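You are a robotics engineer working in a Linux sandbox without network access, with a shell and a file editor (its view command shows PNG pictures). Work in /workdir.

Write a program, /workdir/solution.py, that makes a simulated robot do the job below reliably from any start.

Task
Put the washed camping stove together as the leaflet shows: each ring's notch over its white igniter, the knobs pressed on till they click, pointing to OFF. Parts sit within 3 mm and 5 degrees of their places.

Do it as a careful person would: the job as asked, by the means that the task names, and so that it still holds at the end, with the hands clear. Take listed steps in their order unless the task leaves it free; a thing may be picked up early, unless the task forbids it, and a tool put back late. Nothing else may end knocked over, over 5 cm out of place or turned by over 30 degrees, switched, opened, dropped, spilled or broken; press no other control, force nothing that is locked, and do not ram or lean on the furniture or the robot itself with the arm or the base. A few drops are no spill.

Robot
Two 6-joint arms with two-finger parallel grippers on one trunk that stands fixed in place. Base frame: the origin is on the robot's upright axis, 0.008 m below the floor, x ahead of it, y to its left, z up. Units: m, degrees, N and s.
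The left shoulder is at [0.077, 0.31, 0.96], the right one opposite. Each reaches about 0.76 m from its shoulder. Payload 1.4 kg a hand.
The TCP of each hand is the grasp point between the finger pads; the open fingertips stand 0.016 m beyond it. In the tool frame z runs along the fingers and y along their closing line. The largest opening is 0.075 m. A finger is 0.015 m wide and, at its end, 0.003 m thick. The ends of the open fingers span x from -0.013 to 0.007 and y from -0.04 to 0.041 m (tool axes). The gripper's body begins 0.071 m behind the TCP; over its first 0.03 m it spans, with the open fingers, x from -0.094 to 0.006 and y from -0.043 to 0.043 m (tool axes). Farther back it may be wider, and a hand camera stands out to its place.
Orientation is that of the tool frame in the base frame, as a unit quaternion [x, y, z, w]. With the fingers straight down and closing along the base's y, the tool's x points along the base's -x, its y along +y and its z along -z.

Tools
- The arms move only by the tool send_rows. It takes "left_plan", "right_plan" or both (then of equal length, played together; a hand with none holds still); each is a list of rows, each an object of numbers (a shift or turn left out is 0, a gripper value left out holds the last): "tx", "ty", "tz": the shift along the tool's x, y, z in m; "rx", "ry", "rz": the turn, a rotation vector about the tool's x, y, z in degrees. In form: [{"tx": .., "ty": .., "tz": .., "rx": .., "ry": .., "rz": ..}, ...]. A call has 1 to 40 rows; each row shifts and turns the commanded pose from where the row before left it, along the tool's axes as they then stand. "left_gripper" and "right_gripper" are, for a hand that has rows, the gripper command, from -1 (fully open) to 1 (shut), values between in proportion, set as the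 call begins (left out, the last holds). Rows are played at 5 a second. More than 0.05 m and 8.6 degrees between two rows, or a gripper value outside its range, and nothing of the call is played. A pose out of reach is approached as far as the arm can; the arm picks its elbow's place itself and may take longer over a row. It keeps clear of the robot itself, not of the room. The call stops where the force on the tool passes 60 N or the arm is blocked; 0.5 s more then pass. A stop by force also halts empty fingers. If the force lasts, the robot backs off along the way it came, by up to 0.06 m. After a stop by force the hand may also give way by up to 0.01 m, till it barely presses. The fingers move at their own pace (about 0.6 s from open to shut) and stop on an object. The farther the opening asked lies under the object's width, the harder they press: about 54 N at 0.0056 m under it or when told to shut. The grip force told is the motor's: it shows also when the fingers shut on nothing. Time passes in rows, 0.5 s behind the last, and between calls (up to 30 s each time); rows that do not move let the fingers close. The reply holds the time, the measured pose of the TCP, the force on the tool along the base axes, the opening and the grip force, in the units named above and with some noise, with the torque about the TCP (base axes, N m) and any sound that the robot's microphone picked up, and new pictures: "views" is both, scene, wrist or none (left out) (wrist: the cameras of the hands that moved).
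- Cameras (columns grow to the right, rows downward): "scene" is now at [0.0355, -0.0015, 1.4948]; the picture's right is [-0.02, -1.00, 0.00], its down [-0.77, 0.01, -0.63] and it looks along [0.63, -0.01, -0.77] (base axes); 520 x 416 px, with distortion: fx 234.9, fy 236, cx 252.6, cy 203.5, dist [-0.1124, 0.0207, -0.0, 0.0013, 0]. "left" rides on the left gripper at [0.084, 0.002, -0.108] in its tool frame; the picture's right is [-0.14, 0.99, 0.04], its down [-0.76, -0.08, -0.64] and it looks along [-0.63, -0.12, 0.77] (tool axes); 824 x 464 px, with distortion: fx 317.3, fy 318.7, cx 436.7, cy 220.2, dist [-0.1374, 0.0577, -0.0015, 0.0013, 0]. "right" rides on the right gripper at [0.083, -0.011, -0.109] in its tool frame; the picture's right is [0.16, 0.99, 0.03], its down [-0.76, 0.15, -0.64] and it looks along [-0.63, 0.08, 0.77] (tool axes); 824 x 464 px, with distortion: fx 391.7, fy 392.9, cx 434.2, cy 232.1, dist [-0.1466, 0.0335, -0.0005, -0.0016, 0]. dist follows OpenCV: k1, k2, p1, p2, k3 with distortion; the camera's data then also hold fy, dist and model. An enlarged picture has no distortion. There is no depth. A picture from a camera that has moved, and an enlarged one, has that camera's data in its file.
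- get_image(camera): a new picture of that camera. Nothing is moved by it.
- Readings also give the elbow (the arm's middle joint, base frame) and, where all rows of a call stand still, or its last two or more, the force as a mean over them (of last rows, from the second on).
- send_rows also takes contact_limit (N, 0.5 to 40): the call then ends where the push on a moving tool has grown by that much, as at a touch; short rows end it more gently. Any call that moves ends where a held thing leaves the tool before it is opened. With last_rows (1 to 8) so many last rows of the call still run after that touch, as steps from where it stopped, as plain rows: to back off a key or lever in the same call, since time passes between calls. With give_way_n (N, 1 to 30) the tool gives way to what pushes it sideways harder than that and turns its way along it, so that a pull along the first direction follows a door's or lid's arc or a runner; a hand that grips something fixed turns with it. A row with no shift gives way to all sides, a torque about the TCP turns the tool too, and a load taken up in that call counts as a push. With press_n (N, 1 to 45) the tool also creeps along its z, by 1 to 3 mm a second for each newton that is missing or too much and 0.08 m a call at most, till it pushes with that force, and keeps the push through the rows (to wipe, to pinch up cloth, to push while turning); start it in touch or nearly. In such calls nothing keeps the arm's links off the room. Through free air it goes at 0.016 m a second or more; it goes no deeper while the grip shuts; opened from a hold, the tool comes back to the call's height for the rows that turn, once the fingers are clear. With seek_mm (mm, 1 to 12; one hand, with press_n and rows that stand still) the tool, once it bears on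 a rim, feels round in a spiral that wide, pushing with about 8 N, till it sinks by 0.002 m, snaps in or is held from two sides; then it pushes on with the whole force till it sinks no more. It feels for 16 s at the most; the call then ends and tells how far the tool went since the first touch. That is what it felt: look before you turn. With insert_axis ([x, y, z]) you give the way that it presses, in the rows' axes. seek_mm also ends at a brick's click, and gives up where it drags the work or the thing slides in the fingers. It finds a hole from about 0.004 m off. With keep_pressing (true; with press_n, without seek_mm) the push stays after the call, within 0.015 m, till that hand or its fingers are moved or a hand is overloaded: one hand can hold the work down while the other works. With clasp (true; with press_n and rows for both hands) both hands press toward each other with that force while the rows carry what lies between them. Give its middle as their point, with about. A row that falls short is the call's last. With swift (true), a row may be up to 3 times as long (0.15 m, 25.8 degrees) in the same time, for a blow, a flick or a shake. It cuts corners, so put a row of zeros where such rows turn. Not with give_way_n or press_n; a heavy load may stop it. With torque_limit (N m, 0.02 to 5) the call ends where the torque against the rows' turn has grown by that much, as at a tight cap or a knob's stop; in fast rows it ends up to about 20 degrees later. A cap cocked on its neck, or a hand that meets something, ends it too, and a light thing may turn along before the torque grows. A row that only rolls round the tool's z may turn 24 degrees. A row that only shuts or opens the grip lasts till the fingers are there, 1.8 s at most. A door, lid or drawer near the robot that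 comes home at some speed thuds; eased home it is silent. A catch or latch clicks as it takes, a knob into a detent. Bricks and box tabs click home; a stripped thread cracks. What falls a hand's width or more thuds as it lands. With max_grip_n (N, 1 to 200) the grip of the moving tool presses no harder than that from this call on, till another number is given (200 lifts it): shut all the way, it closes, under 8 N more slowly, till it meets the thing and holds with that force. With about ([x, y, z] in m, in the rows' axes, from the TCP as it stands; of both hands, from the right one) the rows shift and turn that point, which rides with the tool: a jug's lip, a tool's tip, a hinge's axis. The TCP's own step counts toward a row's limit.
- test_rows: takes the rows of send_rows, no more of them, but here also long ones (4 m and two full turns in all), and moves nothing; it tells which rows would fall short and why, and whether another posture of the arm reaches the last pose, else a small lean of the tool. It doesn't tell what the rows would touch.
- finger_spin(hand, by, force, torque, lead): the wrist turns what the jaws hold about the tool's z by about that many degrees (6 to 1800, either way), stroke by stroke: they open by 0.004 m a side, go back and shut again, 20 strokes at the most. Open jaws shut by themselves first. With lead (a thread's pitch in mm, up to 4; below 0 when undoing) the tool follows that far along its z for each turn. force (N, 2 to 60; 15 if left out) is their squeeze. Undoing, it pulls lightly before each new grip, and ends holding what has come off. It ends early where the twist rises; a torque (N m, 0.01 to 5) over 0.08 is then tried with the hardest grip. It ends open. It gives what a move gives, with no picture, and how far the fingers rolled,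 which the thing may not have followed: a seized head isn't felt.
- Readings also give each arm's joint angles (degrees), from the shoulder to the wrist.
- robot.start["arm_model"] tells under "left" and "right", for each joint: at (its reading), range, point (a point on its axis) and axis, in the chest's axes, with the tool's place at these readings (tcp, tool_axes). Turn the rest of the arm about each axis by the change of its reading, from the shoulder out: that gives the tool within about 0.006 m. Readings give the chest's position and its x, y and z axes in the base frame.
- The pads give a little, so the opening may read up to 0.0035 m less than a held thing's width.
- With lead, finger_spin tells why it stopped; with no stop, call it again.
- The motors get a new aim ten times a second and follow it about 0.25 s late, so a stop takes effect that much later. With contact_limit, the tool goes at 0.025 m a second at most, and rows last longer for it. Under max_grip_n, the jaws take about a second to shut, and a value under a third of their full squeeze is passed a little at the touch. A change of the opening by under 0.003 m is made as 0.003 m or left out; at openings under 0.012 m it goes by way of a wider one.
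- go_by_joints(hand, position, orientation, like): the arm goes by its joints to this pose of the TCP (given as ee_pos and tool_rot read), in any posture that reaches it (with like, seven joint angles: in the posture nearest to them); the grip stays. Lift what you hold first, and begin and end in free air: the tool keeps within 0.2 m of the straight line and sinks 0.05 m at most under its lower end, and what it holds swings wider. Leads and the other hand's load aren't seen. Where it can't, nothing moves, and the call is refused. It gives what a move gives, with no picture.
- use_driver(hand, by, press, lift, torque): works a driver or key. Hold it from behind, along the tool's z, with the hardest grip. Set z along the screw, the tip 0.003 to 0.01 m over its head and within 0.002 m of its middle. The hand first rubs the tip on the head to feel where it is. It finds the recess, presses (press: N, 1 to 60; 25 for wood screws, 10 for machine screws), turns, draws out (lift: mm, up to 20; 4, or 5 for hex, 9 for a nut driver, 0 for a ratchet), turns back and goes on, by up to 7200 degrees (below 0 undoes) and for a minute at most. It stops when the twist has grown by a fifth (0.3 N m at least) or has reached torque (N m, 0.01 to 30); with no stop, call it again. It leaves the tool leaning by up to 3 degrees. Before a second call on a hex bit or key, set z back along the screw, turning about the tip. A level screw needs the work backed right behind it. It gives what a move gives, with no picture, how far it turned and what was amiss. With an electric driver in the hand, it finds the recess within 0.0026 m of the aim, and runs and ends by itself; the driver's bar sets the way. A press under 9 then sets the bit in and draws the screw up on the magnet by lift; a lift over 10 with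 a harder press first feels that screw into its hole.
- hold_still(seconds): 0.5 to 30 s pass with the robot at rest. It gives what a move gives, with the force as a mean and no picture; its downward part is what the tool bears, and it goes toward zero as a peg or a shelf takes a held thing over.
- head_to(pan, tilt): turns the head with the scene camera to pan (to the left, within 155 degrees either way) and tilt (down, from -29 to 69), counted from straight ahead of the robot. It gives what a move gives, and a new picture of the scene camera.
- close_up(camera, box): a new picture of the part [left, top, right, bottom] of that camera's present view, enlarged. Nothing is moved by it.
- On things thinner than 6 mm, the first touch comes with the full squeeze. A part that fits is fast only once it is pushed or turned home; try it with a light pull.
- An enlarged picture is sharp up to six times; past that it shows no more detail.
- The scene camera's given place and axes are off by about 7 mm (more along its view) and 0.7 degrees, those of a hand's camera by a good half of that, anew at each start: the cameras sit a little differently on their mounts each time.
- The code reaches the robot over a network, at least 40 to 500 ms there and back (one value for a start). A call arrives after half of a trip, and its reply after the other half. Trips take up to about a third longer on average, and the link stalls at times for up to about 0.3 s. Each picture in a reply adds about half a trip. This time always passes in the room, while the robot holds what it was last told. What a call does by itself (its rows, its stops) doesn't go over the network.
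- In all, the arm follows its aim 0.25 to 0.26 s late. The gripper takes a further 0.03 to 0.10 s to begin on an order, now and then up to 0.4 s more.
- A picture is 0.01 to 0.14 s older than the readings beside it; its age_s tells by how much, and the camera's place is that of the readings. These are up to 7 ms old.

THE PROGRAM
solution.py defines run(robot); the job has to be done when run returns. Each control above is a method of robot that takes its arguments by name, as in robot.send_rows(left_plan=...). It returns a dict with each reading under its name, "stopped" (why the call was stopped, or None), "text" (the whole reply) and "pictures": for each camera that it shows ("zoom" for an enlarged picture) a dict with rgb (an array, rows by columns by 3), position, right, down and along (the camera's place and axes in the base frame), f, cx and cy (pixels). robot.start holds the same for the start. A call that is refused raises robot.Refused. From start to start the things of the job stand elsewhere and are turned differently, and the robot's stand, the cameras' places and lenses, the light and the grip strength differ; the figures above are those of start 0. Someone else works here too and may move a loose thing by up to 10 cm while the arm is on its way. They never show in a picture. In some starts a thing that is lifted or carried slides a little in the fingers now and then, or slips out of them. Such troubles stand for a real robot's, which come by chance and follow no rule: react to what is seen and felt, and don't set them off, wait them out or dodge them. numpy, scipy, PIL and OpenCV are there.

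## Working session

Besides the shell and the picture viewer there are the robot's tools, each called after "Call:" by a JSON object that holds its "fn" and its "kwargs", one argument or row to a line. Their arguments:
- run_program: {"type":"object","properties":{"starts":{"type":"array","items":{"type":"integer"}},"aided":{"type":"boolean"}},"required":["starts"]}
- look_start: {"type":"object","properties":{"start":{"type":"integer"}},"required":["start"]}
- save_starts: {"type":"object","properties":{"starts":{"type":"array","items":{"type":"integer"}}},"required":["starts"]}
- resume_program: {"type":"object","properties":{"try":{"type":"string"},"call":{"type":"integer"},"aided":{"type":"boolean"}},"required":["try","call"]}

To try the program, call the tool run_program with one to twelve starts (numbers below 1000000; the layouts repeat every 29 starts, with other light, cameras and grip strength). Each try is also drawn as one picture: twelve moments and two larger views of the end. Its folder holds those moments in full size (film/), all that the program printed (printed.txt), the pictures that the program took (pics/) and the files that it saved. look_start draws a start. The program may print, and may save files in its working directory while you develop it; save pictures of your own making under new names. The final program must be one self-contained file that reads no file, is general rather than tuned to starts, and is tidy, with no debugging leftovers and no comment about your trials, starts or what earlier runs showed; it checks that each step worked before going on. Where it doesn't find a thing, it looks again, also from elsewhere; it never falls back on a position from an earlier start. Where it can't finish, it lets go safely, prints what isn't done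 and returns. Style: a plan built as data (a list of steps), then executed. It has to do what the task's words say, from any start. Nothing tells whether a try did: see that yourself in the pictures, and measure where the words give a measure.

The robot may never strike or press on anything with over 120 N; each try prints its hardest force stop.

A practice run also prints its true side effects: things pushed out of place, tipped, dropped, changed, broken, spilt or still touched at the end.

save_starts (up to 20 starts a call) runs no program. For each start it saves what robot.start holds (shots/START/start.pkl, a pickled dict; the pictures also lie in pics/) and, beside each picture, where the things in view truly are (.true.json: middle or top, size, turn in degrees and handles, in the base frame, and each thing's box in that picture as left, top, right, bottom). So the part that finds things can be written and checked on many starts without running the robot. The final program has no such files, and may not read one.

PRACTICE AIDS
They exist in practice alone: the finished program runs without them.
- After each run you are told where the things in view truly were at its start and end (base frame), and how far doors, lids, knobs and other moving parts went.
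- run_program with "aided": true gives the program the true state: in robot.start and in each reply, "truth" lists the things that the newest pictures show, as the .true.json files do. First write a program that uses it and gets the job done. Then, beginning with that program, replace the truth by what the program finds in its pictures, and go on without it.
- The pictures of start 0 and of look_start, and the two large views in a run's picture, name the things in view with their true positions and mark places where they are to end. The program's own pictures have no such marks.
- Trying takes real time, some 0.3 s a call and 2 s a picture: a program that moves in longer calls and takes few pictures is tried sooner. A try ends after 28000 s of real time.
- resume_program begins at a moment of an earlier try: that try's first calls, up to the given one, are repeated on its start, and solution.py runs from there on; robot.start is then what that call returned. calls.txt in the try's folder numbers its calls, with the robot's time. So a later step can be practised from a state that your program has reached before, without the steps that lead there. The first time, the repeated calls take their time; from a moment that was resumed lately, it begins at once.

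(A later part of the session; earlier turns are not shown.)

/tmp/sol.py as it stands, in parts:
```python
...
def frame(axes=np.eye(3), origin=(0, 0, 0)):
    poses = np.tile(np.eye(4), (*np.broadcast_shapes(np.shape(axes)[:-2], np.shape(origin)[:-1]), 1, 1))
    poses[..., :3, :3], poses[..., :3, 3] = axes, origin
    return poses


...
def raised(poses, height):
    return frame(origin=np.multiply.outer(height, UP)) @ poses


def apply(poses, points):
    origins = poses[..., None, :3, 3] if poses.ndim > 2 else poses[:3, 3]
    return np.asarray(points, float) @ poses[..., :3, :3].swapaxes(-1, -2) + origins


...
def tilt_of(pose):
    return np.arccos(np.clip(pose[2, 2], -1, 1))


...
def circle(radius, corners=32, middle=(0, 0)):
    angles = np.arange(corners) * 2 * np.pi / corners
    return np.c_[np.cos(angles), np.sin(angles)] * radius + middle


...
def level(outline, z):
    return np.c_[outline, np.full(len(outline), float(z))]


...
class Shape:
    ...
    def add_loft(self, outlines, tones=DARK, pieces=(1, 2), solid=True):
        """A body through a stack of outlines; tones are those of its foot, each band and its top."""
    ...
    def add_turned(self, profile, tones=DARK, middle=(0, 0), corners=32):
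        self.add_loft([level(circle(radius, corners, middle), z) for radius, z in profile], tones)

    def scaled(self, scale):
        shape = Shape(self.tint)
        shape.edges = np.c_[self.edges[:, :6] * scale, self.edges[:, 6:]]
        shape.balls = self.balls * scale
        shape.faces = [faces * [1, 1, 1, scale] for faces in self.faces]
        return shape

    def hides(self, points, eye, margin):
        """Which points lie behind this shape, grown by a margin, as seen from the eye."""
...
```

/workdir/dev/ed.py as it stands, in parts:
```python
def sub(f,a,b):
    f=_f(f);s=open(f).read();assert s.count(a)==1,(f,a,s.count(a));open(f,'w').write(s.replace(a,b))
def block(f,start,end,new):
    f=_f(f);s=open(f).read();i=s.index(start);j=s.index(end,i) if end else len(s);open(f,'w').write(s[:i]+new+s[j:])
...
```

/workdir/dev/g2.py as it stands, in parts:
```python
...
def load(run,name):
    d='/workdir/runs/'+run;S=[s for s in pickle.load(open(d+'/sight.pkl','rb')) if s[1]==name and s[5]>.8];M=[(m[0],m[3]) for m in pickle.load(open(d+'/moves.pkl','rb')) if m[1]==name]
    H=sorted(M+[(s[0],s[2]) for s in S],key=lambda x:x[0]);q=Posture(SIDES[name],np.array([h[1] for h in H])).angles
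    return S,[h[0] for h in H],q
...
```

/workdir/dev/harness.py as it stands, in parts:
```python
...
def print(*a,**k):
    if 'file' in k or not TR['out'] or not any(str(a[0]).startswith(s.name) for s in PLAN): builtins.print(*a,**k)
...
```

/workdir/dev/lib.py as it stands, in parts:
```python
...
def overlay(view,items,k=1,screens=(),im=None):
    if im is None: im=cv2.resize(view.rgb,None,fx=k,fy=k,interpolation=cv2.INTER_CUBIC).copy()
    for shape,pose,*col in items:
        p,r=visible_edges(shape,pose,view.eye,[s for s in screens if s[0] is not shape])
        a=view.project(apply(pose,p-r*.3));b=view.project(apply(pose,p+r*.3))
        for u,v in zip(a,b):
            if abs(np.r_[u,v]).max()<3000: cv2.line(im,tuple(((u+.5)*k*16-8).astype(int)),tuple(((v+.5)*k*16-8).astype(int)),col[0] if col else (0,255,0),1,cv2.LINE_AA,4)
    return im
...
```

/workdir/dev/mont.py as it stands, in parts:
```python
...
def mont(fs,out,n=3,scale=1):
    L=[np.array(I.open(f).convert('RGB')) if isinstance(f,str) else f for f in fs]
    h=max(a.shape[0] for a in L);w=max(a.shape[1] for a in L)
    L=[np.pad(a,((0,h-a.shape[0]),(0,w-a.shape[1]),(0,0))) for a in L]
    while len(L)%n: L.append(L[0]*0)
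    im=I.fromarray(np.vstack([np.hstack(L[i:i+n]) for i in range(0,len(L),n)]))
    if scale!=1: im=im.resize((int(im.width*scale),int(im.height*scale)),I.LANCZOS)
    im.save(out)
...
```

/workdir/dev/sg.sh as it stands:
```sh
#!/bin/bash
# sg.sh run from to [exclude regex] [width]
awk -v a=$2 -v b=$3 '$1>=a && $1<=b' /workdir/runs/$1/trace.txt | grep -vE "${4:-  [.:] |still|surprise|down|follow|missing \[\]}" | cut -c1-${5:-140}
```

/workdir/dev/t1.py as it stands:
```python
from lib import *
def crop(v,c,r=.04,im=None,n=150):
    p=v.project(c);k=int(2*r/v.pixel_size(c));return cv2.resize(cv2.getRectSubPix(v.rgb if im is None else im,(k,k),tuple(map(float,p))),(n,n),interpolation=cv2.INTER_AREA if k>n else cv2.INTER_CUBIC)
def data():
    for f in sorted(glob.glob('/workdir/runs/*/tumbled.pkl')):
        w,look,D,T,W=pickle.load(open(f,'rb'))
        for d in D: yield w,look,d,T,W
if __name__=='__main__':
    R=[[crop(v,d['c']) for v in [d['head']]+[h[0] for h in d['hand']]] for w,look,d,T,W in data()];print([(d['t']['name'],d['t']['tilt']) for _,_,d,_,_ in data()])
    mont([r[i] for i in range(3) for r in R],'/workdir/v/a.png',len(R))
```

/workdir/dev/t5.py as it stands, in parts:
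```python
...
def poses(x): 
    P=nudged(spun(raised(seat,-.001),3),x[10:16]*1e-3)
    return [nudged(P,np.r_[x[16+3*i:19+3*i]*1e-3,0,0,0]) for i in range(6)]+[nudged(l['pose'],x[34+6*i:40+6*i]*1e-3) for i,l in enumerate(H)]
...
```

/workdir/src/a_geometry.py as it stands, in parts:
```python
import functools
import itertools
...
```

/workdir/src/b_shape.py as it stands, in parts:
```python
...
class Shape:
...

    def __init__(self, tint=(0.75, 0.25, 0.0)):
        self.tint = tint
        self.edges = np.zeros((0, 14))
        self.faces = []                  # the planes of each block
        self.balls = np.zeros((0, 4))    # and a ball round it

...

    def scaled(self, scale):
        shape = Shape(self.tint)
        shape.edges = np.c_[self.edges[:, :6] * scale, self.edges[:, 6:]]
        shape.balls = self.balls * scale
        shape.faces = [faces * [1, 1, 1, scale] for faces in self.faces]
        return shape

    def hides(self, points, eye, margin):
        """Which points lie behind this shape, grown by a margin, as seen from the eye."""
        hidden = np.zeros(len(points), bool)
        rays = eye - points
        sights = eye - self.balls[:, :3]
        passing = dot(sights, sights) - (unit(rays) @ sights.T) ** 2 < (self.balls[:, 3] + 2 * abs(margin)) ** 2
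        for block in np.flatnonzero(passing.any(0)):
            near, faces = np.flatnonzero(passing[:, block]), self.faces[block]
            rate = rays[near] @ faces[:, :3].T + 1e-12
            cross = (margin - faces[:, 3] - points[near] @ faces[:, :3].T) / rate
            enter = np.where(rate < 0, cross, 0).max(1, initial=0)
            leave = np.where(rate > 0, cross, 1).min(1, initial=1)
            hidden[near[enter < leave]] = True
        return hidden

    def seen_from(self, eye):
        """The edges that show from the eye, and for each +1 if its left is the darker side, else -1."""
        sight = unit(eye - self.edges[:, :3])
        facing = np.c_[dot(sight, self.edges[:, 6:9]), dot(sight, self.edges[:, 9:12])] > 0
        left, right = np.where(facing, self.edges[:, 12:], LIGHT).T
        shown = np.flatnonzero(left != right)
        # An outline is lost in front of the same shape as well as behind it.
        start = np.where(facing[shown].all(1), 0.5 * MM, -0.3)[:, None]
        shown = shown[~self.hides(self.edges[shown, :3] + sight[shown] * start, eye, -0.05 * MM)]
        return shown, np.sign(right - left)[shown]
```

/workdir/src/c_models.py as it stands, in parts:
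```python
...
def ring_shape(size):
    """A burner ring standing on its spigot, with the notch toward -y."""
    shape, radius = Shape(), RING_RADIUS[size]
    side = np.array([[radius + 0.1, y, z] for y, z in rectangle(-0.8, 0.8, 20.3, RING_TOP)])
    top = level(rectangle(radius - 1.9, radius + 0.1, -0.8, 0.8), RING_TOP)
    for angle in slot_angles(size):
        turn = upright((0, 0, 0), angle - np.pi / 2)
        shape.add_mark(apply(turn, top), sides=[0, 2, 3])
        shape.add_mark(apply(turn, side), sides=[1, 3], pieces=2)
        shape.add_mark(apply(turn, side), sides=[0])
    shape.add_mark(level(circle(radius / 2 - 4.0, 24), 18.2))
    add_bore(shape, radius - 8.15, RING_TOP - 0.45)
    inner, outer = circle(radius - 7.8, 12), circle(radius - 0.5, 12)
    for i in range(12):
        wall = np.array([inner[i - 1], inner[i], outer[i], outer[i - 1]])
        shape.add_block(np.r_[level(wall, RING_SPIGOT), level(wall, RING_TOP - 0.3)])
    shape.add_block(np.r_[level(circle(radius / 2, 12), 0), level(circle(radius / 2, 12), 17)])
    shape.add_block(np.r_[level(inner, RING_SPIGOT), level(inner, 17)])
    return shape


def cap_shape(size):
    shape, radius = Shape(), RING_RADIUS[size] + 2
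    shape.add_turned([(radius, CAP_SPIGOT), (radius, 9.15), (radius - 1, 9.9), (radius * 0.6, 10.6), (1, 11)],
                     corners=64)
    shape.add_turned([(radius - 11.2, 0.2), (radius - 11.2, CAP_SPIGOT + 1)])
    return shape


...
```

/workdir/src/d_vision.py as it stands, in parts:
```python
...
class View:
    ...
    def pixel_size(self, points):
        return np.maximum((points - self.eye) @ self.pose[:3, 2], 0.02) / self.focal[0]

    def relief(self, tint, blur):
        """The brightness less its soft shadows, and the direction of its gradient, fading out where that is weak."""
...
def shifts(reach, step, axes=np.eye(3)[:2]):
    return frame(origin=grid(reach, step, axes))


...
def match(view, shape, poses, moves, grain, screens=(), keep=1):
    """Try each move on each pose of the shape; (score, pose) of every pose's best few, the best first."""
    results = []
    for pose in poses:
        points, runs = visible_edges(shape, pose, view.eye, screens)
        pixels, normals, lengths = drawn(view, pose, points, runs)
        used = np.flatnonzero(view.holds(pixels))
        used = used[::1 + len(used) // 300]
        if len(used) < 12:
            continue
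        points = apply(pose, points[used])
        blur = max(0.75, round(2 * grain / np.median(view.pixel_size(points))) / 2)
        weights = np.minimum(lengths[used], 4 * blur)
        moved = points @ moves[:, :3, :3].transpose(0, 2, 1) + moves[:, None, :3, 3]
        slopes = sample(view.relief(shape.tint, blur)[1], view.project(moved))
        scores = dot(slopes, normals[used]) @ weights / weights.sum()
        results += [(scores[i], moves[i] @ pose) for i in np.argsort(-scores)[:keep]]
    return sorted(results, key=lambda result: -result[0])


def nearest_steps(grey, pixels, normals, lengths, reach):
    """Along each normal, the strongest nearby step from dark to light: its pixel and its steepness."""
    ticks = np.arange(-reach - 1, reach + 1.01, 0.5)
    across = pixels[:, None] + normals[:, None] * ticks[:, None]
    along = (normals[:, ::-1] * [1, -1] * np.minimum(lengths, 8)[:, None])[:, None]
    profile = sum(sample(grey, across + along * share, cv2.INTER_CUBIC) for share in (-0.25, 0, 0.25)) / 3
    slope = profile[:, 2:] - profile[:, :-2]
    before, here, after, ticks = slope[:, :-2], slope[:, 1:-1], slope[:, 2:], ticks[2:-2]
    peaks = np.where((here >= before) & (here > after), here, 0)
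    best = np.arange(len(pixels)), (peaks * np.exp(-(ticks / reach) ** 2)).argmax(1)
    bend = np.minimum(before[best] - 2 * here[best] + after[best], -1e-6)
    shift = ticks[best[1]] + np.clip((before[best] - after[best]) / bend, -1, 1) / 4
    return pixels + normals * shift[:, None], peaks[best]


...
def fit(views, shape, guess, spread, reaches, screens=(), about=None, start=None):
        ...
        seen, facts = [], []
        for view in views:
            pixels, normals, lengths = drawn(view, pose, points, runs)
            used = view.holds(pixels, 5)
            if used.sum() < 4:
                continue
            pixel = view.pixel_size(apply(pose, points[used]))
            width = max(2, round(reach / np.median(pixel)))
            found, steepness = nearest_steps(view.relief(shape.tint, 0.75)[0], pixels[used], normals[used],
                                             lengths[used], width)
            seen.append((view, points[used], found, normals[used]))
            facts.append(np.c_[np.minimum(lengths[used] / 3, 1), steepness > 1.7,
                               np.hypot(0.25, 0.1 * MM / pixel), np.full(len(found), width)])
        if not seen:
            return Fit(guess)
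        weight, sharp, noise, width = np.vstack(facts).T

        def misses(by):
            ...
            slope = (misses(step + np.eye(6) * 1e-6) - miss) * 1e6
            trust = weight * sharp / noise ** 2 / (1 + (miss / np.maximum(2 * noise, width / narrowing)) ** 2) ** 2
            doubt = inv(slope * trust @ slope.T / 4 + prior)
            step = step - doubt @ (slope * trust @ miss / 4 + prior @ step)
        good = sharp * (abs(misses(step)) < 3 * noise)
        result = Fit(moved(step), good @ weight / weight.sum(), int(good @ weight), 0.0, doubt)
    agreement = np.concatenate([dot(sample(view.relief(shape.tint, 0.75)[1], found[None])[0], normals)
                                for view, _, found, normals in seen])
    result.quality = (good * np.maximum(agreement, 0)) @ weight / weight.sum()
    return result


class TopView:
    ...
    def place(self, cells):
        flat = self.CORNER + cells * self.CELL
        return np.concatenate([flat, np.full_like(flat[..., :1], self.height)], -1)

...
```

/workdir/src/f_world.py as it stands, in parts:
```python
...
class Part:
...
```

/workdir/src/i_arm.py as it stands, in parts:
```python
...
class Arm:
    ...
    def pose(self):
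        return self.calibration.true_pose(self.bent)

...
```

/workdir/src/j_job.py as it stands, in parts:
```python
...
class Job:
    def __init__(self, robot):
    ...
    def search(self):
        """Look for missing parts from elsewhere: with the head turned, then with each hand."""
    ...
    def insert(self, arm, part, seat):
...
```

```bash
cd /workdir/dev && cat > f4.py <<'E'
import re,glob,numpy as np,pickle,sys
for d in sorted(sum((glob.glob(f'/workdir/runs/{a}*') for a in sys.argv[1:]),[])):
    L=pickle.load(open(d+'/log.pkl','rb'));k=0
    for i,l in enumerate(L):
        m=re.search(r'(\w+) hand out of reach, approached as far as the arm can: (.*)',l[2].get('text',''))
        if m and k<5: k+=1;print(d.split('/')[-1],i,len(l[1][m[1]+'_plan']),m[2][:100],np.round(l[2][m[1]+'_joint angles']),l[2]['stopped'],[x for x in l[2] if 'reach' in x])
E
python f4.py 025 026 035 | cut -c1-230; cd ..; dev/sg.sh 035_start5 478 850 "  [.:] |still|surprise|down|follow|missing \[\]|margin|stove . \[sh (0.[89]|1)" 135 | head -120
```

```text
025_start5 582 13 row 12 (row 12: joint 4 at its end (1 is at the shoulder); short by 0.013 m and 0.0 degrees) [-25.  55.   0.  18.  88.  88.  -0.] None ['left hand out of reach, approached as far as the arm can']
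025_start5 779 6 row 4 (row 4: joint 4 at its end (1 is at the shoulder); short by 0.009 m and 0.0 degrees) [35. 52.  0. 18. 80. 88.  0.] None ['right hand out of reach, approached as far as the arm can']
026_start5 656 13 row 12 (row 12: joint 4 at its end (1 is at the shoulder); short by 0.011 m and 0.0 degrees) [-26.  55.   0.  18.  88.  88.   0.] None ['left hand out of reach, approached as far as the arm can']
026_start5 817 6 row 4 (row 4: the arm can't take that pose from this posture; short by 0.009 m and 0.0 degrees) [35. 53.  0. 15. 81. 88.  0.] None ['right hand out of reach, approached as far as the arm can']
035_start0 609 13 row 12 (row 12: joint 4 at its end (1 is at the shoulder); short by 0.003 m and 0.0 degrees) [-24.  54.   0.  20.  86.  93.   1.] None ['left hand out of reach, approached as far as the arm can']
035_start0 675 12 row 11 (row 11: the arm can't take that pose from this posture; short by 0.004 m and 0.0 degrees) [36. 52.  0. 20. 81. 93. -1.] None ['right hand out of reach, approached as far as the arm can']
035_start0 685 5 row 3 (row 3: joint 4 at its end (1 is at the shoulder); short by 0.011 m and 0.0 degrees) [36. 51.  0. 21. 82. 93. -1.] None ['right hand out of reach, approached as far as the arm can']
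035_start20 132 14 row 13 (row 13: joint 4 at its end (1 is at the shoulder); short by 0.011 m and 0.0 degrees) [-25.  54.   0.  18.  88.  90.   1.] None ['left hand out of reach, approached as far as the arm can']
035_start20 213 5 row 3 (row 3: joint 4 at its end (1 is at the shoulder); short by 0.01 m and 0.0 degrees) [35. 54.  0. 16. 88. 89. -4.] None ['right hand out of reach, approached as far as the arm can']
035_start3 1155 40 row 1 (row 1: joint 4 at its end (1 is at the shoulder); short by 0.018 m and 2.0 degrees) [-67.   7.   0.  86.  88.  93.   2.] None ['left hand out of reach, approached as far as the arm can']
035_start3 1158 33 row 2 (row 2: joint 4 at its end (1 is at the shoulder); short by 0.008 m and 1.0 degrees) [-59.   5.   0.  88.  88.  92.   9.] None ['left hand out of reach, approached as far as the arm can']
035_start3 1160 7 row 1 (row 1: joint 4 at its end (1 is at the shoulder); short by 0.007 m and 1.0 degrees) [-60.   4.   0.  88.  88.  92.  10.] None ['left hand out of reach, approached as far as the arm can']
482 leg support 0 left lean 60 w 8.1 open 20 head -0 from [0.66 0.69] to [0.58 0.39] last True
485 spot support [sh 0.95 q 0.90 n 167] moved (-1.9 -1.8 1.6 -0.1 0.1 -0.1) truth-est [ 0.8  0.4 -2.2] yaw -0.3 tilt 0/0.1
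487 spot support [sh 0.91 q 0.86 n 166] moved (1.6 -6.4 2.7 0.0 -0.2 -0.6) truth-est [-0.8  6.8 -4.9] yaw 0.3 tilt 0/0.3
501 width 0.0085 0.008101
505 hold support [sh 0.72 q 0.66 n 119] moved (0.4 0.3 0.8 0.5 -0.8 0.1) truth-est [-1.2  5.9 -2.9] yaw 0.2 tilt 2/2.1
507 stove L [sh 0.60 q 0.49 n 77] (1.9 0.8 1.6 0.2 -0.5 -0.5)
507 hold support [sh 0.69 q 0.64 n 102] moved (-4.2 -1.2 -3.2 -1.5 5.4 -0.0) truth-est [0.4 0.2 0.3] yaw -0.3 tilt 9/8.8
511 hold support [sh 0.66 q 0.62 n 96] moved (-0.2 -0.1 -0.1 -0.0 -0.0 0.0) truth-est [ 1.1  0.  -0.4] yaw 0.1 tilt 0/0.0
511 SETBACK the left hand's camera does not make out the stove
528 lead support [0.66 0.68 0.74] [sh 0.92 q 0.89 n 181]
528 leg support 2 right lean 50 w 8.1 open 20 head -0 from [ 0.71 -0.18] to [0.66 0.06] last True
530 stove R [sh 0.17 q 0.02 n 5] (0.2 0.0 0.5 0.2 -0.1 -0.1)
531 spot support [sh 0.24 q 0.19 n 45] moved (-11.0 5.2 4.5 0.1 0.4 2.0) truth-est [ -9.2 -60.8  -5.7] yaw 0.1 tilt 0/0.2
531 SETBACK the support is not where it was
541 lead support [ 0.69 -0.23  0.74] [sh 0.89 q 0.86 n 173]
541 leg support 0 left lean 55 w 8.1 open 20 head -0 from [0.66 0.68] to [0.58 0.39] last True
543 stove L [sh 0.59 q 0.51 n 30] (-2.5 -3.7 4.5 -0.9 0.8 -1.2)
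544 spot support [sh 0.97 q 0.92 n 165] moved (-2.0 -1.8 1.7 -0.1 0.1 -0.1) truth-est [ 1.2  0.3 -2.3] yaw 0.1 tilt 0/0.1
546 spot support [sh 0.94 q 0.90 n 176] moved (1.4 -7.2 2.7 -0.0 -0.3 -0.6) truth-est [-0.2  7.5 -5. ] yaw 0.7 tilt 0/0.4
558 width 0.0085 0.008101
562 hold support [sh 0.75 q 0.70 n 122] moved (0.7 0.1 -0.4 0.5 0.2 0.0) truth-est [-0.7  5.8 -1.9] yaw 0.5 tilt 3/2.7
564 hold support [sh 0.67 q 0.63 n 80] moved (-13.9 -3.5 -11.1 -4.0 15.7 0.1) truth-est [ 0.8  0.2 -1.6] yaw 0.4 tilt 17/17.7
573 hold support [sh 0.75 q 0.70 n 114] moved (-5.0 -1.4 -5.4 -1.7 5.3 0.0) truth-est [ 1.3 -0.8 -1.8] yaw 0.0 tilt 5/4.7
573 SETBACK the support has slid too far in the fingers
576 stove L [sh 0.00 q 0.00 n 0] (-0.0 -0.0 0.0 0.0 0.0 -0.0)
586 lead support [0.63 0.67 0.74] [sh 0.91 q 0.88 n 182]
586 leg support 2 right lean 50 w 8.1 open 20 head -0 from [ 0.69 -0.23] to [0.66 0.06] last True
588 stove R [sh 0.22 q 0.06 n 4] (0.8 0.3 -1.3 0.3 0.1 -0.6)
589 spot support [sh 0.92 q 0.88 n 170] moved (5.2 0.3 5.5 -0.1 -0.3 0.1) truth-est [-5.8 -0.3 -6.2] yaw 0.2 tilt 0/0.6
591 spot support [sh 0.94 q 0.89 n 173] moved (-4.6 -2.1 -2.3 0.0 0.2 -0.1) truth-est [-1.2  1.8 -4. ] yaw 0.3 tilt 0/0.5
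598 width 0.0085 0.008101
602 hold support [sh 0.87 q 0.79 n 143] moved (0.4 0.0 -0.0 -0.1 -0.9 -0.1) truth-est [-0.5  2.2 -5.4] yaw 0.4 tilt 2/1.3
604 stove R [sh 0.69 q 0.61 n 68] (-7.5 -2.1 -4.6 0.3 0.8 -0.1)
604 hold support [sh 0.26 q 0.16 n 43] moved (-1.7 -0.8 0.6 0.5 0.8 -1.3) truth-est [-20.3  -4.  -27.2] yaw 1.6 tilt 24/2.9
609 SETBACK something holds the right hand back
612 stove R [sh 0.70 q 0.59 n 20] (-6.9 2.1 -1.4 0.6 0.2 2.6)
623 lead support [ 0.67 -0.22  0.74] [sh 0.89 q 0.85 n 171]
623 leg support 0 left lean 50 w 8.1 open 20 head -0 from [0.63 0.67] to [0.58 0.39] last True
626 spot support [sh 0.96 q 0.91 n 168] moved (-2.1 -1.4 1.9 -0.1 0.1 -0.0) truth-est [ 1.1 -0.1 -2.3] yaw -0.4 tilt 0/0.1
628 spot support [sh 0.95 q 0.91 n 173] moved (1.3 -6.8 2.4 -0.1 -0.2 -0.6) truth-est [-0.2  6.6 -4.7] yaw 0.2 tilt 0/0.3
636 width 0.0085 0.008101
640 hold support [sh 0.83 q 0.77 n 138] moved (0.3 0.4 0.4 0.5 -0.6 0.1) truth-est [ 0.1  5.2 -2. ] yaw 1.0 tilt 2/2.2
642 stove L [sh 0.77 q 0.64 n 103] (0.5 0.1 1.3 0.1 -0.2 -0.1)
642 hold support [sh 0.81 q 0.75 n 134] moved (-0.3 -0.3 -0.1 -0.2 0.0 -0.0) truth-est [ 0.8  0.6 -2. ] yaw 0.4 tilt 2/2.2
647 stove L [sh 0.70 q 0.56 n 61] (-0.0 -0.1 0.6 -0.0 -0.1 -0.0)
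647 hold support [sh 0.82 q 0.75 n 126] moved (-0.0 -0.0 -0.0 -0.1 0.0 0.0) truth-est [ 0.6  0.  -1. ] yaw 0.1 tilt 0/0.1
651 stove L [sh 0.76 q 0.62 n 63] (0.6 -0.0 -0.1 0.1 -0.4 -0.1)
651 hold support [sh 0.72 q 0.67 n 112] moved (0.4 0.0 0.1 -0.0 0.1 0.0) truth-est [ 0.2  0.1 -1.4] yaw 0.1 tilt 0/0.2
651 foot 0.001749 (-0.3 -0.4 1.4 0.1 -0.2 -0.1)
656 spot support [sh 0.80 q 0.74 n 109] moved (-1.0 -0.3 0.2 0.1 -0.1 -0.0) truth-est [ 0.9 -0.  -1.2] yaw 0.0 tilt 0/0.2
656 seated support (-1.0 -0.3 0.2 0.1 -0.1 -0.0) True
661 leg support 2 right lean 50 w 8.1 open 20 head -0 from [ 0.67 -0.22] to [0.66 0.06] last True
664 spot support [sh 0.91 q 0.87 n 164] moved (4.5 0.2 5.0 -0.1 -0.2 0.1) truth-est [-4.7 -0.  -5.7] yaw -0.5 tilt 0/0.6
666 spot support [sh 0.95 q 0.90 n 174] moved (-3.8 -1.7 -1.8 0.0 0.1 -0.0) truth-est [-1.   1.7 -3.9] yaw -0.5 tilt 0/0.4
672 width 0.0085 0.008101
676 hold support [sh 0.86 q 0.79 n 138] moved (0.8 0.2 -0.0 -0.1 -1.1 -0.0) truth-est [-1.1  2.8 -4.8] yaw -0.3 tilt 2/1.5
678 hold support [sh 0.73 q 0.68 n 106] moved (-0.4 -0.4 -0.3 -0.5 0.4 -0.1) truth-est [ 0.6 -0.1 -1.9] yaw -0.2 tilt 3/2.8
687 stove R [sh 0.69 q 0.57 n 56] (-0.4 0.4 -1.5 0.2 -0.0 0.1)
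687 hold support [sh 0.69 q 0.64 n 101] moved (-0.0 -0.1 -0.1 -0.0 0.1 0.1) truth-est [-0.4 -0.2 -3. ] yaw -0.0 tilt 0/0.3
701 seek (4.7 1.1 6.2 1.0 -3.4 -0.3)
702 hold support [sh 0.78 q 0.71 n 114] moved (-1.5 -0.3 -1.5 -0.6 1.8 0.0) truth-est [ 1.   0.7 -2.4] yaw 0.2 tilt 1/1.5
702 foot 0.006332 (3.5 1.0 4.4 0.4 -1.5 -0.2)
704 hold support [sh 0.66 q 0.61 n 95] moved (-0.4 -0.1 -0.2 -0.0 0.3 -0.2) truth-est [-1.5  0.3 -2.9] yaw -0.1 tilt 1/0.8
709 stove R [sh 0.66 q 0.53 n 50] (-2.0 0.6 0.2 -0.0 0.2 -0.0)
709 hold support [sh 0.71 q 0.63 n 101] moved (0.0 -0.0 -0.1 0.0 0.1 0.1) truth-est [-0.8  1.6 -2.6] yaw 0.6 tilt 0/0.2
717 seek (2.1 3.4 6.7 2.0 -1.7 -0.1)
718 hold support [sh 0.66 q 0.58 n 95] moved (-2.3 -0.5 -2.7 -0.7 2.8 0.1) truth-est [ 0.7  0.4 -2.1] yaw 0.0 tilt 2/1.7
718 foot 0.007857 (-0.3 3.7 5.1 1.4 1.1 -0.0)
720 hold support [sh 0.61 q 0.55 n 90] moved (-1.0 -0.3 -0.7 -0.4 1.0 -0.0) truth-est [ 0.8  0.  -1.7] yaw -0.1 tilt 2/2.1
723 hold support [sh 0.64 q 0.59 n 92] moved (-3.3 -0.8 -3.1 -1.0 4.0 0.0) truth-est [ 1.2  1.1 -1.6] yaw -0.4 tilt 4/3.7
726 hold support [sh 0.62 q 0.58 n 83] moved (-3.3 -0.7 -3.1 -0.9 4.0 0.1) truth-est [ 2.6  1.1 -1.9] yaw -0.4 tilt 4/4.0
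731 hold support [sh 0.75 q 0.65 n 80] moved (-4.3 -1.1 -4.0 -1.3 5.1 0.0) truth-est [ 2.5  1.7 -1.6] yaw -0.1 tilt 5/5.1
741 seek (0.2 0.5 12.7 0.2 -1.0 0.3)
743 hold support [sh 0.72 q 0.64 n 98] moved (-5.8 -1.5 -5.3 -1.8 7.1 -0.1) truth-est [ 2.4  0.5 -1.4] yaw -0.2 tilt 7/6.1
743 foot 0.01509 (-5.1 -0.6 7.5 -1.6 5.9 0.2)
745 hold support [sh 0.63 q 0.54 n 85] moved (-1.6 -0.4 -1.5 -0.4 2.1 -0.0) truth-est [ 1.5  0.5 -1.9] yaw 0.4 tilt 5/4.6
745 SETBACK the support does not go into its place
758 lead support [ 0.66 -0.21  0.74] [sh 0.89 q 0.86 n 174]
758 leg support 2 right lean 50 w 8.1 open 20 head -0 from [ 0.66 -0.21] to [0.66 0.06] last True
761 spot support [sh 0.92 q 0.87 n 164] moved (2.2 1.0 2.5 0.1 -0.1 0.0) truth-est [-2.3 -0.2 -3.2] yaw 0.1 tilt 0/0.3
763 spot support [sh 0.95 q 0.90 n 174] moved (-1.2 -0.6 -1.2 0.1 -0.0 0.0) truth-est [-1.1  0.4 -2. ] yaw 0.1 tilt 0/0.3
767 width 0.0085 0.008101
771 hold support [sh 0.78 q 0.73 n 128] moved (1.0 -0.0 -0.3 0.1 -1.0 -0.3) truth-est [-1.1  1.1 -3. ] yaw 0.5 tilt 2/1.9
773 stove R [sh 0.43 q 0.32 n 41] (-1.3 -0.6 -1.7 0.1 -0.8 0.2)
773 hold support [sh 0.72 q 0.64 n 105] moved (-8.4 -2.1 -7.4 -2.6 9.7 0.1) truth-est [-3.6 -1.3 -3.2] yaw 0.5 tilt 11/10.9
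782 stove R [sh 0.61 q 0.49 n 72] (0.6 2.1 -0.1 0.0 -0.1 0.3)
782 hold support [sh 0.68 q 0.62 n 95] moved (-4.2 -0.8 -4.4 -1.1 5.4 0.0) truth-est [ 1.3  2.8 -1.8] yaw -0.0 tilt 5/4.9
788 hold support [sh 0.62 q 0.55 n 85] moved (-1.2 -0.3 -1.2 -0.2 1.1 -0.0) truth-est [ 2.3  2.  -2.3] yaw 0.1 tilt 1/1.1
797 hold support [sh 0.79 q 0.68 n 89] moved (-6.8 -2.0 -6.6 -2.1 7.5 0.0) truth-est [ 2.1  1.5 -0.9] yaw 0.4 tilt 8/7.4
797 SETBACK the support has slid too far in the fingers
800 stove R [sh 0.00 q 0.00 n 0] (-0.0 0.0 0.0 0.0 0.0 -0.0)
810 lead support [ 0.65 -0.19  0.74] [sh 0.89 q 0.86 n 175]
810 leg support 2 right lean 50 w 8.1 open 20 head -0 from [ 0.65 -0.19] to [0.66 0.06] last True
812 stove R [sh 0.54 q 0.50 n 21] (-7.0 -1.8 4.0 0.8 1.1 2.6)
813 spot support [sh 0.90 q 0.87 n 160] moved (0.6 0.7 1.8 0.1 0.1 -0.0) truth-est [-0.6 -0.3 -2.5] yaw -0.4 tilt 0/0.2
815 spot support [sh 0.95 q 0.90 n 175] moved (0.6 -0.2 -0.8 0.1 -0.0 0.1) truth-est [-1.1 -0.  -1.7] yaw -0.5 tilt 0/0.3
819 width 0.0085 0.008101
823 hold support [sh 0.84 q 0.78 n 136] moved (0.6 0.1 -0.3 0.0 -0.8 -0.3) truth-est [-1.   1.6 -2.5] yaw -0.0 tilt 2/1.6
825 stove R [sh 0.62 q 0.53 n 56] (-3.5 -1.9 -1.6 0.1 0.2 -0.1)
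825 hold support [sh 0.66 q 0.62 n 95] moved (-8.4 -2.6 -7.0 -3.2 10.0 -0.1) truth-est [-3.  -2.2 -2.9] yaw -0.2 tilt 12/11.7
831 hold support [sh 0.66 q 0.61 n 90] moved (-3.6 -0.9 -3.4 -0.8 3.4 0.1) truth-est [ 2.1  1.8 -2.2] yaw -0.2 tilt 4/3.5
840 hold support [sh 0.79 q 0.69 n 87] moved (-7.1 -1.6 -7.0 -2.1 8.5 0.0) truth-est [ 3.1 -0.  -1.1] yaw -0.3 tilt 8/7.8
846 hold support [sh 0.64 q 0.58 n 90] moved (-4.6 -1.1 -4.3 -1.3 5.5 0.1) truth-est [ 1.7  0.3 -2.1] yaw -0.4 tilt 5/4.9
846 SETBACK the support has slid too far in the fingers
849 stove R [sh 0.00 q 0.00 n 0] (-0.0 0.0 0.0 -0.0 0.0 -0.0)
```

```bash
cd /workdir/dev && cat ed.py && python t1.py && python - <<'E'
import sys; sys.path.insert(0,'.')
from t1 import *
for w,look,d,T,W in data():
    print(d['t'],len(d['hand']),[round(h[0].pixel_size(d['c'])*1e3,2) for h in d['hand']],round(d['head'].pixel_size(d['c'])*1e3,2),len(w.parts),round(w.table,4),d['c']);
E
```

```text
def sub(f,a,b):
    f=_f(f);s=open(f).read();assert s.count(a)==1,(f,a,s.count(a));open(f,'w').write(s.replace(a,b))
def block(f,start,end,new):
    f=_f(f);s=open(f).read();i=s.index(start);j=s.index(end,i) if end else len(s);open(f,'w').write(s[:i]+new+s[j:])
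def _f(f):
    import glob;return glob.glob(f'/workdir/src/{f}_*.py')[0] if len(f)==1 else f
[('small burner ring', 90), ('large burner ring', 146), ('stove knob', 130), ('stove knob', 130), ('stove knob', 88), ('medium burner ring', 180), ('small burner ring', 48), ('large burner cap', 180), ('stove knob', 25)]
{'name': 'small burner ring', 'centre': [0.332, 0.09, 0.767], 'size': [0.038, 0.038, 0.025], 'yaw': 27.0, 'tilt': 90, 'foot_top_z': [0.747, 0.786]} 2 [np.float64(0.23), np.float64(0.23)] 0.56 12 0.7431 [0.33 0.09 0.76]
{'name': 'large burner ring', 'centre': [0.334, -0.162, 0.773], 'size': [0.055, 0.054, 0.025], 'yaw': 74.0, 'tilt': 146, 'foot_top_z': [0.742, 0.805]} 2 [np.float64(0.27), np.float64(0.27)] 0.56 12 0.7431 [ 0.33 -0.16  0.77]
{'name': 'stove knob', 'centre': [0.547, -0.384, 0.76], 'size': [0.036, 0.036, 0.025], 'yaw': 173.0, 'tilt': 130, 'foot_top_z': [0.738, 0.782]} 2 [np.float64(0.31), np.float64(0.31)] 0.67 12 0.7431 [ 0.55 -0.39  0.76]
{'name': 'stove knob', 'centre': [0.416, 0.113, 0.743], 'size': [0.037, 0.037, 0.026], 'yaw': -123.0, 'tilt': 130, 'foot_top_z': [0.721, 0.766]} 2 [np.float64(0.23), np.float64(0.23)] 0.49 12 0.7368 [0.41 0.12 0.75]
{'name': 'stove knob', 'centre': [0.395, -0.056, 0.748], 'size': [0.037, 0.037, 0.026], 'yaw': 116.0, 'tilt': 88, 'foot_top_z': [0.723, 0.772]} 2 [np.float64(0.23), np.float64(0.23)] 0.48 12 0.7368 [ 0.39 -0.05  0.75]
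{'name': 'medium burner ring', 'centre': [0.311, -0.126, 0.751], 'size': [0.049, 0.049, 0.027], 'yaw': -93.0, 'tilt': 180, 'foot_top_z': [0.738, 0.765]} 2 [np.float64(0.24), np.float64(0.24)] 0.52 12 0.7318 [ 0.31 -0.13  0.74]
{'name': 'small burner ring', 'centre': [0.345, 0.423, 0.753], 'size': [0.04, 0.04, 0.027], 'yaw': 76.0, 'tilt': 48, 'foot_top_z': [0.725, 0.782]} 2 [np.float64(0.23), np.float64(0.23)] 0.57 12 0.7318 [0.35 0.42 0.75]
{'name': 'large burner cap', 'centre': [0.561, -0.255, 0.744], 'size': [0.062, 0.062, 0.012], 'yaw': 134.0, 'tilt': 180, 'foot_top_z': [0.738, 0.75]} 2 [np.float64(0.24), np.float64(0.23)] 0.62 12 0.7318 [ 0.56 -0.26  0.74]
{'name': 'stove knob', 'centre': [0.593, -0.257, 0.757], 'size': [0.038, 0.038, 0.027], 'yaw': -77.0, 'tilt': 25, 'foot_top_z': [0.735, 0.78]} 2 [np.float64(0.24), np.float64(0.23)] 0.62 12 0.7318 [ 0.59 -0.26  0.75]
```

View /workdir/v/a.png

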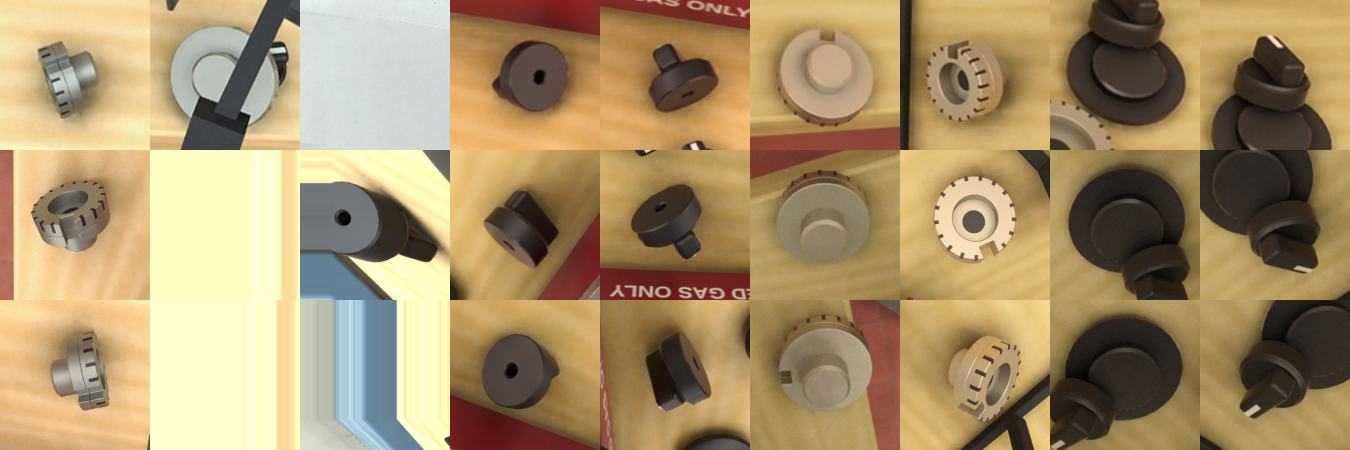

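```bash
cd /workdir && cp -r src dev/src_035 && cd dev && cat > e.py <<'E'
from ed import *
sub('b','''    def __init__(self, tint=(0.75, 0.25, 0.0)):
        self.tint = tint
''','''    def __init__(self, tint=(0.75, 0.25, 0.0)):
        self.tint, self.is_toned = tint, True
''')
block('b','    def scaled(','    def hides(','''    def scaled(self, scale):
        shape = copy.copy(self)
        shape.edges = np.c_[self.edges[:, :6] * scale, self.edges[:, 6:]]
        shape.balls = self.balls * scale
        shape.faces = [faces * [1, 1, 1, scale] for faces in self.faces]
        return shape

    def untoned(self):
        """The shape with just its outlines and creases, of which either side may show darker."""
        shape, flatness = copy.copy(self), dot(self.edges[:, 6:9], self.edges[:, 9:12])
        shape.edges = np.c_[self.edges[:, :12], np.outer(flatness < 0.6, [DARK, SHADED])][flatness < 0.9999]
        shape.tint, shape.is_toned = (0.3, 0.3, 0.4), False
        return shape

    def evidence(self, slopes):
        """How much a rise in brightness toward an edge's light side speaks for the edge."""
        return slopes if self.is_toned else abs(slopes)

''')
sub('b','''        # An outline is lost in front of the same shape as well as behind it.
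        start = np.where(facing[shown].all(1), 0.5 * MM, -0.3)[:, None]''','''        # A toned outline is lost in front of the same shape as well as behind it.
        start = np.where(facing[shown].all(1) | (not self.is_toned), 0.5 * MM, -0.3)[:, None]''')
sub('a','import functools','import copy\nimport functools')
sub('d','scores = dot(slopes, normals[used]) @ weights','scores = shape.evidence(dot(slopes, normals[used])) @ weights')
sub('d','def nearest_steps(grey, pixels','def nearest_steps(view, shape, pixels')
sub('d','''    ticks = np.arange(-reach - 1, reach + 1.01, 0.5)
''','''    grey, ticks = view.relief(shape.tint, 0.75)[0], np.arange(-reach - 1, reach + 1.01, 0.5)
''')
sub('d','slope = profile[:, 2:] - profile[:, :-2]','slope = shape.evidence(profile[:, 2:] - profile[:, :-2])')
sub('d','''nearest_steps(view.relief(shape.tint, 0.75)[0], pixels[used], normals[used],
                                             lengths[used], width)''','nearest_steps(view, shape, pixels[used], normals[used], lengths[used], width)')
sub('d','np.maximum(agreement, 0)','np.maximum(shape.evidence(agreement), 0)')
sub('c','''    inner, outer = circle(radius - 7.8, 12), circle(radius - 0.5, 12)
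''','''    profile = [(radius / 2, 0.3), (radius / 2, RING_SPIGOT), (radius, RING_SPIGOT), (radius, RING_TOP - 0.2),
               (radius - 8.15, RING_TOP - 0.2), (radius - 8.15, 18.2)]
    shape.add_loft([level(circle(size), z) for size, z in profile], LIGHT, pieces=(1, 3), solid=False)
    inner, outer = circle(radius - 7.8, 12), circle(radius - 0.5, 12)
''')
sub('c','shape.add_turned([(radius - 11.2, 0.2), (radius - 11.2, CAP_SPIGOT + 1)])','shape.add_turned([(radius - 11.2, 0.4), (radius - 11.2, CAP_SPIGOT - 0.1)], corners=48)')
E
python e.py; cat > t2.py <<'E'
from t1 import *
def rims(part):
    r=part.radius
    P={'ring':[(r/2,0),(r,11),(r,25)],'cap':[(r-11.2,0),(r,5),(r,9.2),(0.6*r,10.8)],'knob':[(r,0),(r,10),(6,25)],'support':[(r,0)]}[part.kind]
    return np.vstack([level(part.outline*a/r,z) for a,z in P])
def grounded(w,part,poses,place):
    mid=poses[...,:3,2]*HEIGHT[part.kind]/2*w.mm
    P=frame(poses[...,:3,:3],place-mid)
    return raised(P,place[2]-apply(P,rims(part)*w.mm)[...,2].min(-1))
def lies(kind):
    most,step,spins={'ring':(180,15,[0]),'cap':(180,15,[0]),'knob':(180,18,range(0,180,30)),'support':(40,8,range(0,90,8))}[kind]
    A=[(az,t,s-az*(t<45)) for t in range(0,most+1,step) for az in np.linspace(0,360,1+int(360/step*np.sin(t*DEG)),endpoint=False) for s in spins]
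    return frame(Rotation.from_euler('ZYZ',A,degrees=True).as_matrix())
def tumbled(w,view,part,place,screens=(),top=12):
    shape=w.shape(part).untoned()
    M=match(view,shape,grounded(w,part,lies(part.kind),place),shifts(14*MM,2*MM),0.9*MM,screens)
    F=[fit([view],shape,p,[5*MM,5*MM,3*MM,.3,.3,.3],np.array([4,3,2,1.2,.8])*MM,screens,about=frame(origin=apply(p,(0,0,HEIGHT[part.kind]/2*w.mm)))) for _,p in M[:top]]
    return sorted(F,key=lambda f:-f.quality),M
if __name__=='__main__':
  ims=[]
  for w,look,d,T,W in data():
    n=d['t']['name'].split();part=Part(n[-1],n[0] if 'burner' in n else '')
    if d['t']['tilt']==146 or d['t']['yaw']==173: continue
    row=[]
    for v in [d['head']]+[h[0] for h in d['hand']]:
        t=time.time();F,M=tumbled(w,v,part,np.r_[d['c'][:2]+[.004,-.003],w.table]);f=F[0]
        print(str(part),d['t']['tilt'],'|',' '.join(f'{g.quality:.2f}/{tilt_of(g.pose)/DEG:.0f}' for g in F[:8]),'az',round(np.arctan2(f.pose[1,2],f.pose[0,2])/DEG),((apply(f.pose,(0,0,HEIGHT[part.kind]/2*w.mm))-d['c'])*1e3).round(1),f'{M[0][0]:.2f} {time.time()-t:.1f}s')
        row.append(crop(v,d['c'],im=overlay(v,[(w.shape(part).untoned(),f.pose)]),n=190))
    ims.append(row)
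  mont([r[i] for i in range(3) for r in ims],'/workdir/v/a.png',len(ims))
E
python t2.py
```

```text
small ring 90 | 0.59/92 0.58/95 0.55/95 0.45/95 0.34/76 0.31/120 0.28/59 0.28/104 az 116 [-0.4  2.2 -0.8] 0.65 0.5s
small ring 90 | 0.53/91 0.39/95 0.30/92 0.28/155 0.26/78 0.25/148 0.24/178 0.23/133 az 117 [-0.1 -1.9 -4.8] 0.63 0.5s
small ring 90 | 0.48/91 0.38/93 0.33/93 0.26/93 0.20/119 0.20/78 0.20/48 0.18/119 az 116 [ 1.4  2.4 -3.3] 0.63 0.5s
knob 130 | 0.72/130 0.71/130 0.71/130 0.71/130 0.69/130 0.67/149 0.67/130 0.66/130 az 56 [-0.1 -1.1  1.3] 0.74 1.2s
knob 130 | 0.57/108 0.57/109 0.55/129 0.55/129 0.52/129 0.49/108 0.49/108 0.48/109 az 67 [0.2 0.6 2.5] 0.73 1.2s
knob 130 | 0.65/127 0.49/147 0.49/147 0.46/30 0.43/144 0.43/144 0.43/144 0.43/144 az 57 [ 0.2 -0.6  0.8] 0.74 1.2s
knob 88 | 0.83/52 0.82/52 0.81/89 0.81/89 0.81/89 0.67/89 0.63/52 0.61/53 az 40 [-0.4 -0.8  3. ] 0.74 1.2s
knob 88 | 0.79/88 0.79/88 0.79/88 0.63/88 0.59/40 0.51/42 0.48/42 0.43/43 az 27 [ 0.7 -1.   0.6] 0.71 1.2s
knob 88 | 0.57/89 0.55/88 0.54/88 0.53/71 0.51/69 0.51/69 0.51/71 0.49/70 az 27 [ 0.1 -1.1  1.3] 0.72 1.2s
medium ring 180 | 0.58/180 0.57/179 0.57/180 0.55/179 0.46/178 0.41/167 0.40/170 0.35/159 az -47 [ 0.6 -0.6  0.3] 0.67 0.5s
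medium ring 180 | 0.41/179 0.40/179 0.40/179 0.39/179 0.38/179 0.37/179 0.25/172 0.23/163 az -4 [ 1.  -1.   0.2] 0.59 0.5s
medium ring 180 | 0.46/179 0.45/179 0.44/180 0.44/179 0.44/179 0.38/178 0.32/146 0.22/150 az 61 [-0.3 -3.2  3. ] 0.62 0.5s
small ring 48 | 0.47/49 0.47/48 0.42/59 0.38/134 0.38/38 0.37/73 0.34/102 0.32/90 az 149 [-2.3 -2.3  2.8] 0.56 0.4s
small ring 48 | 0.68/33 0.68/33 0.65/30 0.62/30 0.62/36 0.62/31 0.59/29 0.58/29 az 157 [-4.1  1.3  0.4] 0.72 0.5s
small ring 48 | 0.61/48 0.51/50 0.33/56 0.32/146 0.31/51 0.28/137 0.28/55 0.26/19 az 150 [-0.7  3.6 -3.4] 0.64 0.5s
large cap 180 | 0.79/0 0.78/0 0.77/0 0.75/0 0.74/179 0.74/179 0.74/179 0.67/177 az -53 [-1.1  0.3 -0.2] 0.81 0.5s
large cap 180 | 0.51/176 0.46/175 0.43/177 0.43/177 0.41/2 0.33/174 0.32/175 0.31/8 az -10 [-0.4  1.3  4.8] 0.76 0.5s
large cap 180 | 0.66/4 0.49/180 0.43/178 0.36/175 0.31/164 0.27/2 0.26/3 0.25/165 az 76 [ 0.3 -1.2  0.2] 0.80 0.5s
knob 25 | 0.79/25 0.78/25 0.78/25 0.66/25 0.55/75 0.50/13 0.46/29 0.42/112 az -8 [ 3.1 -0.8 -0.6] 0.72 1.1s
knob 25 | 0.71/24 0.70/24 0.69/23 0.42/34 0.41/34 0.34/130 0.34/37 0.33/113 az -8 [9.8 0.6 7.1] 0.79 1.2s
knob 25 | 0.50/25 0.46/27 0.41/15 0.41/16 0.39/19 0.39/22 0.38/51 0.34/15 az -8 [4.9 1.9 4.1] 0.71 1.2s
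```

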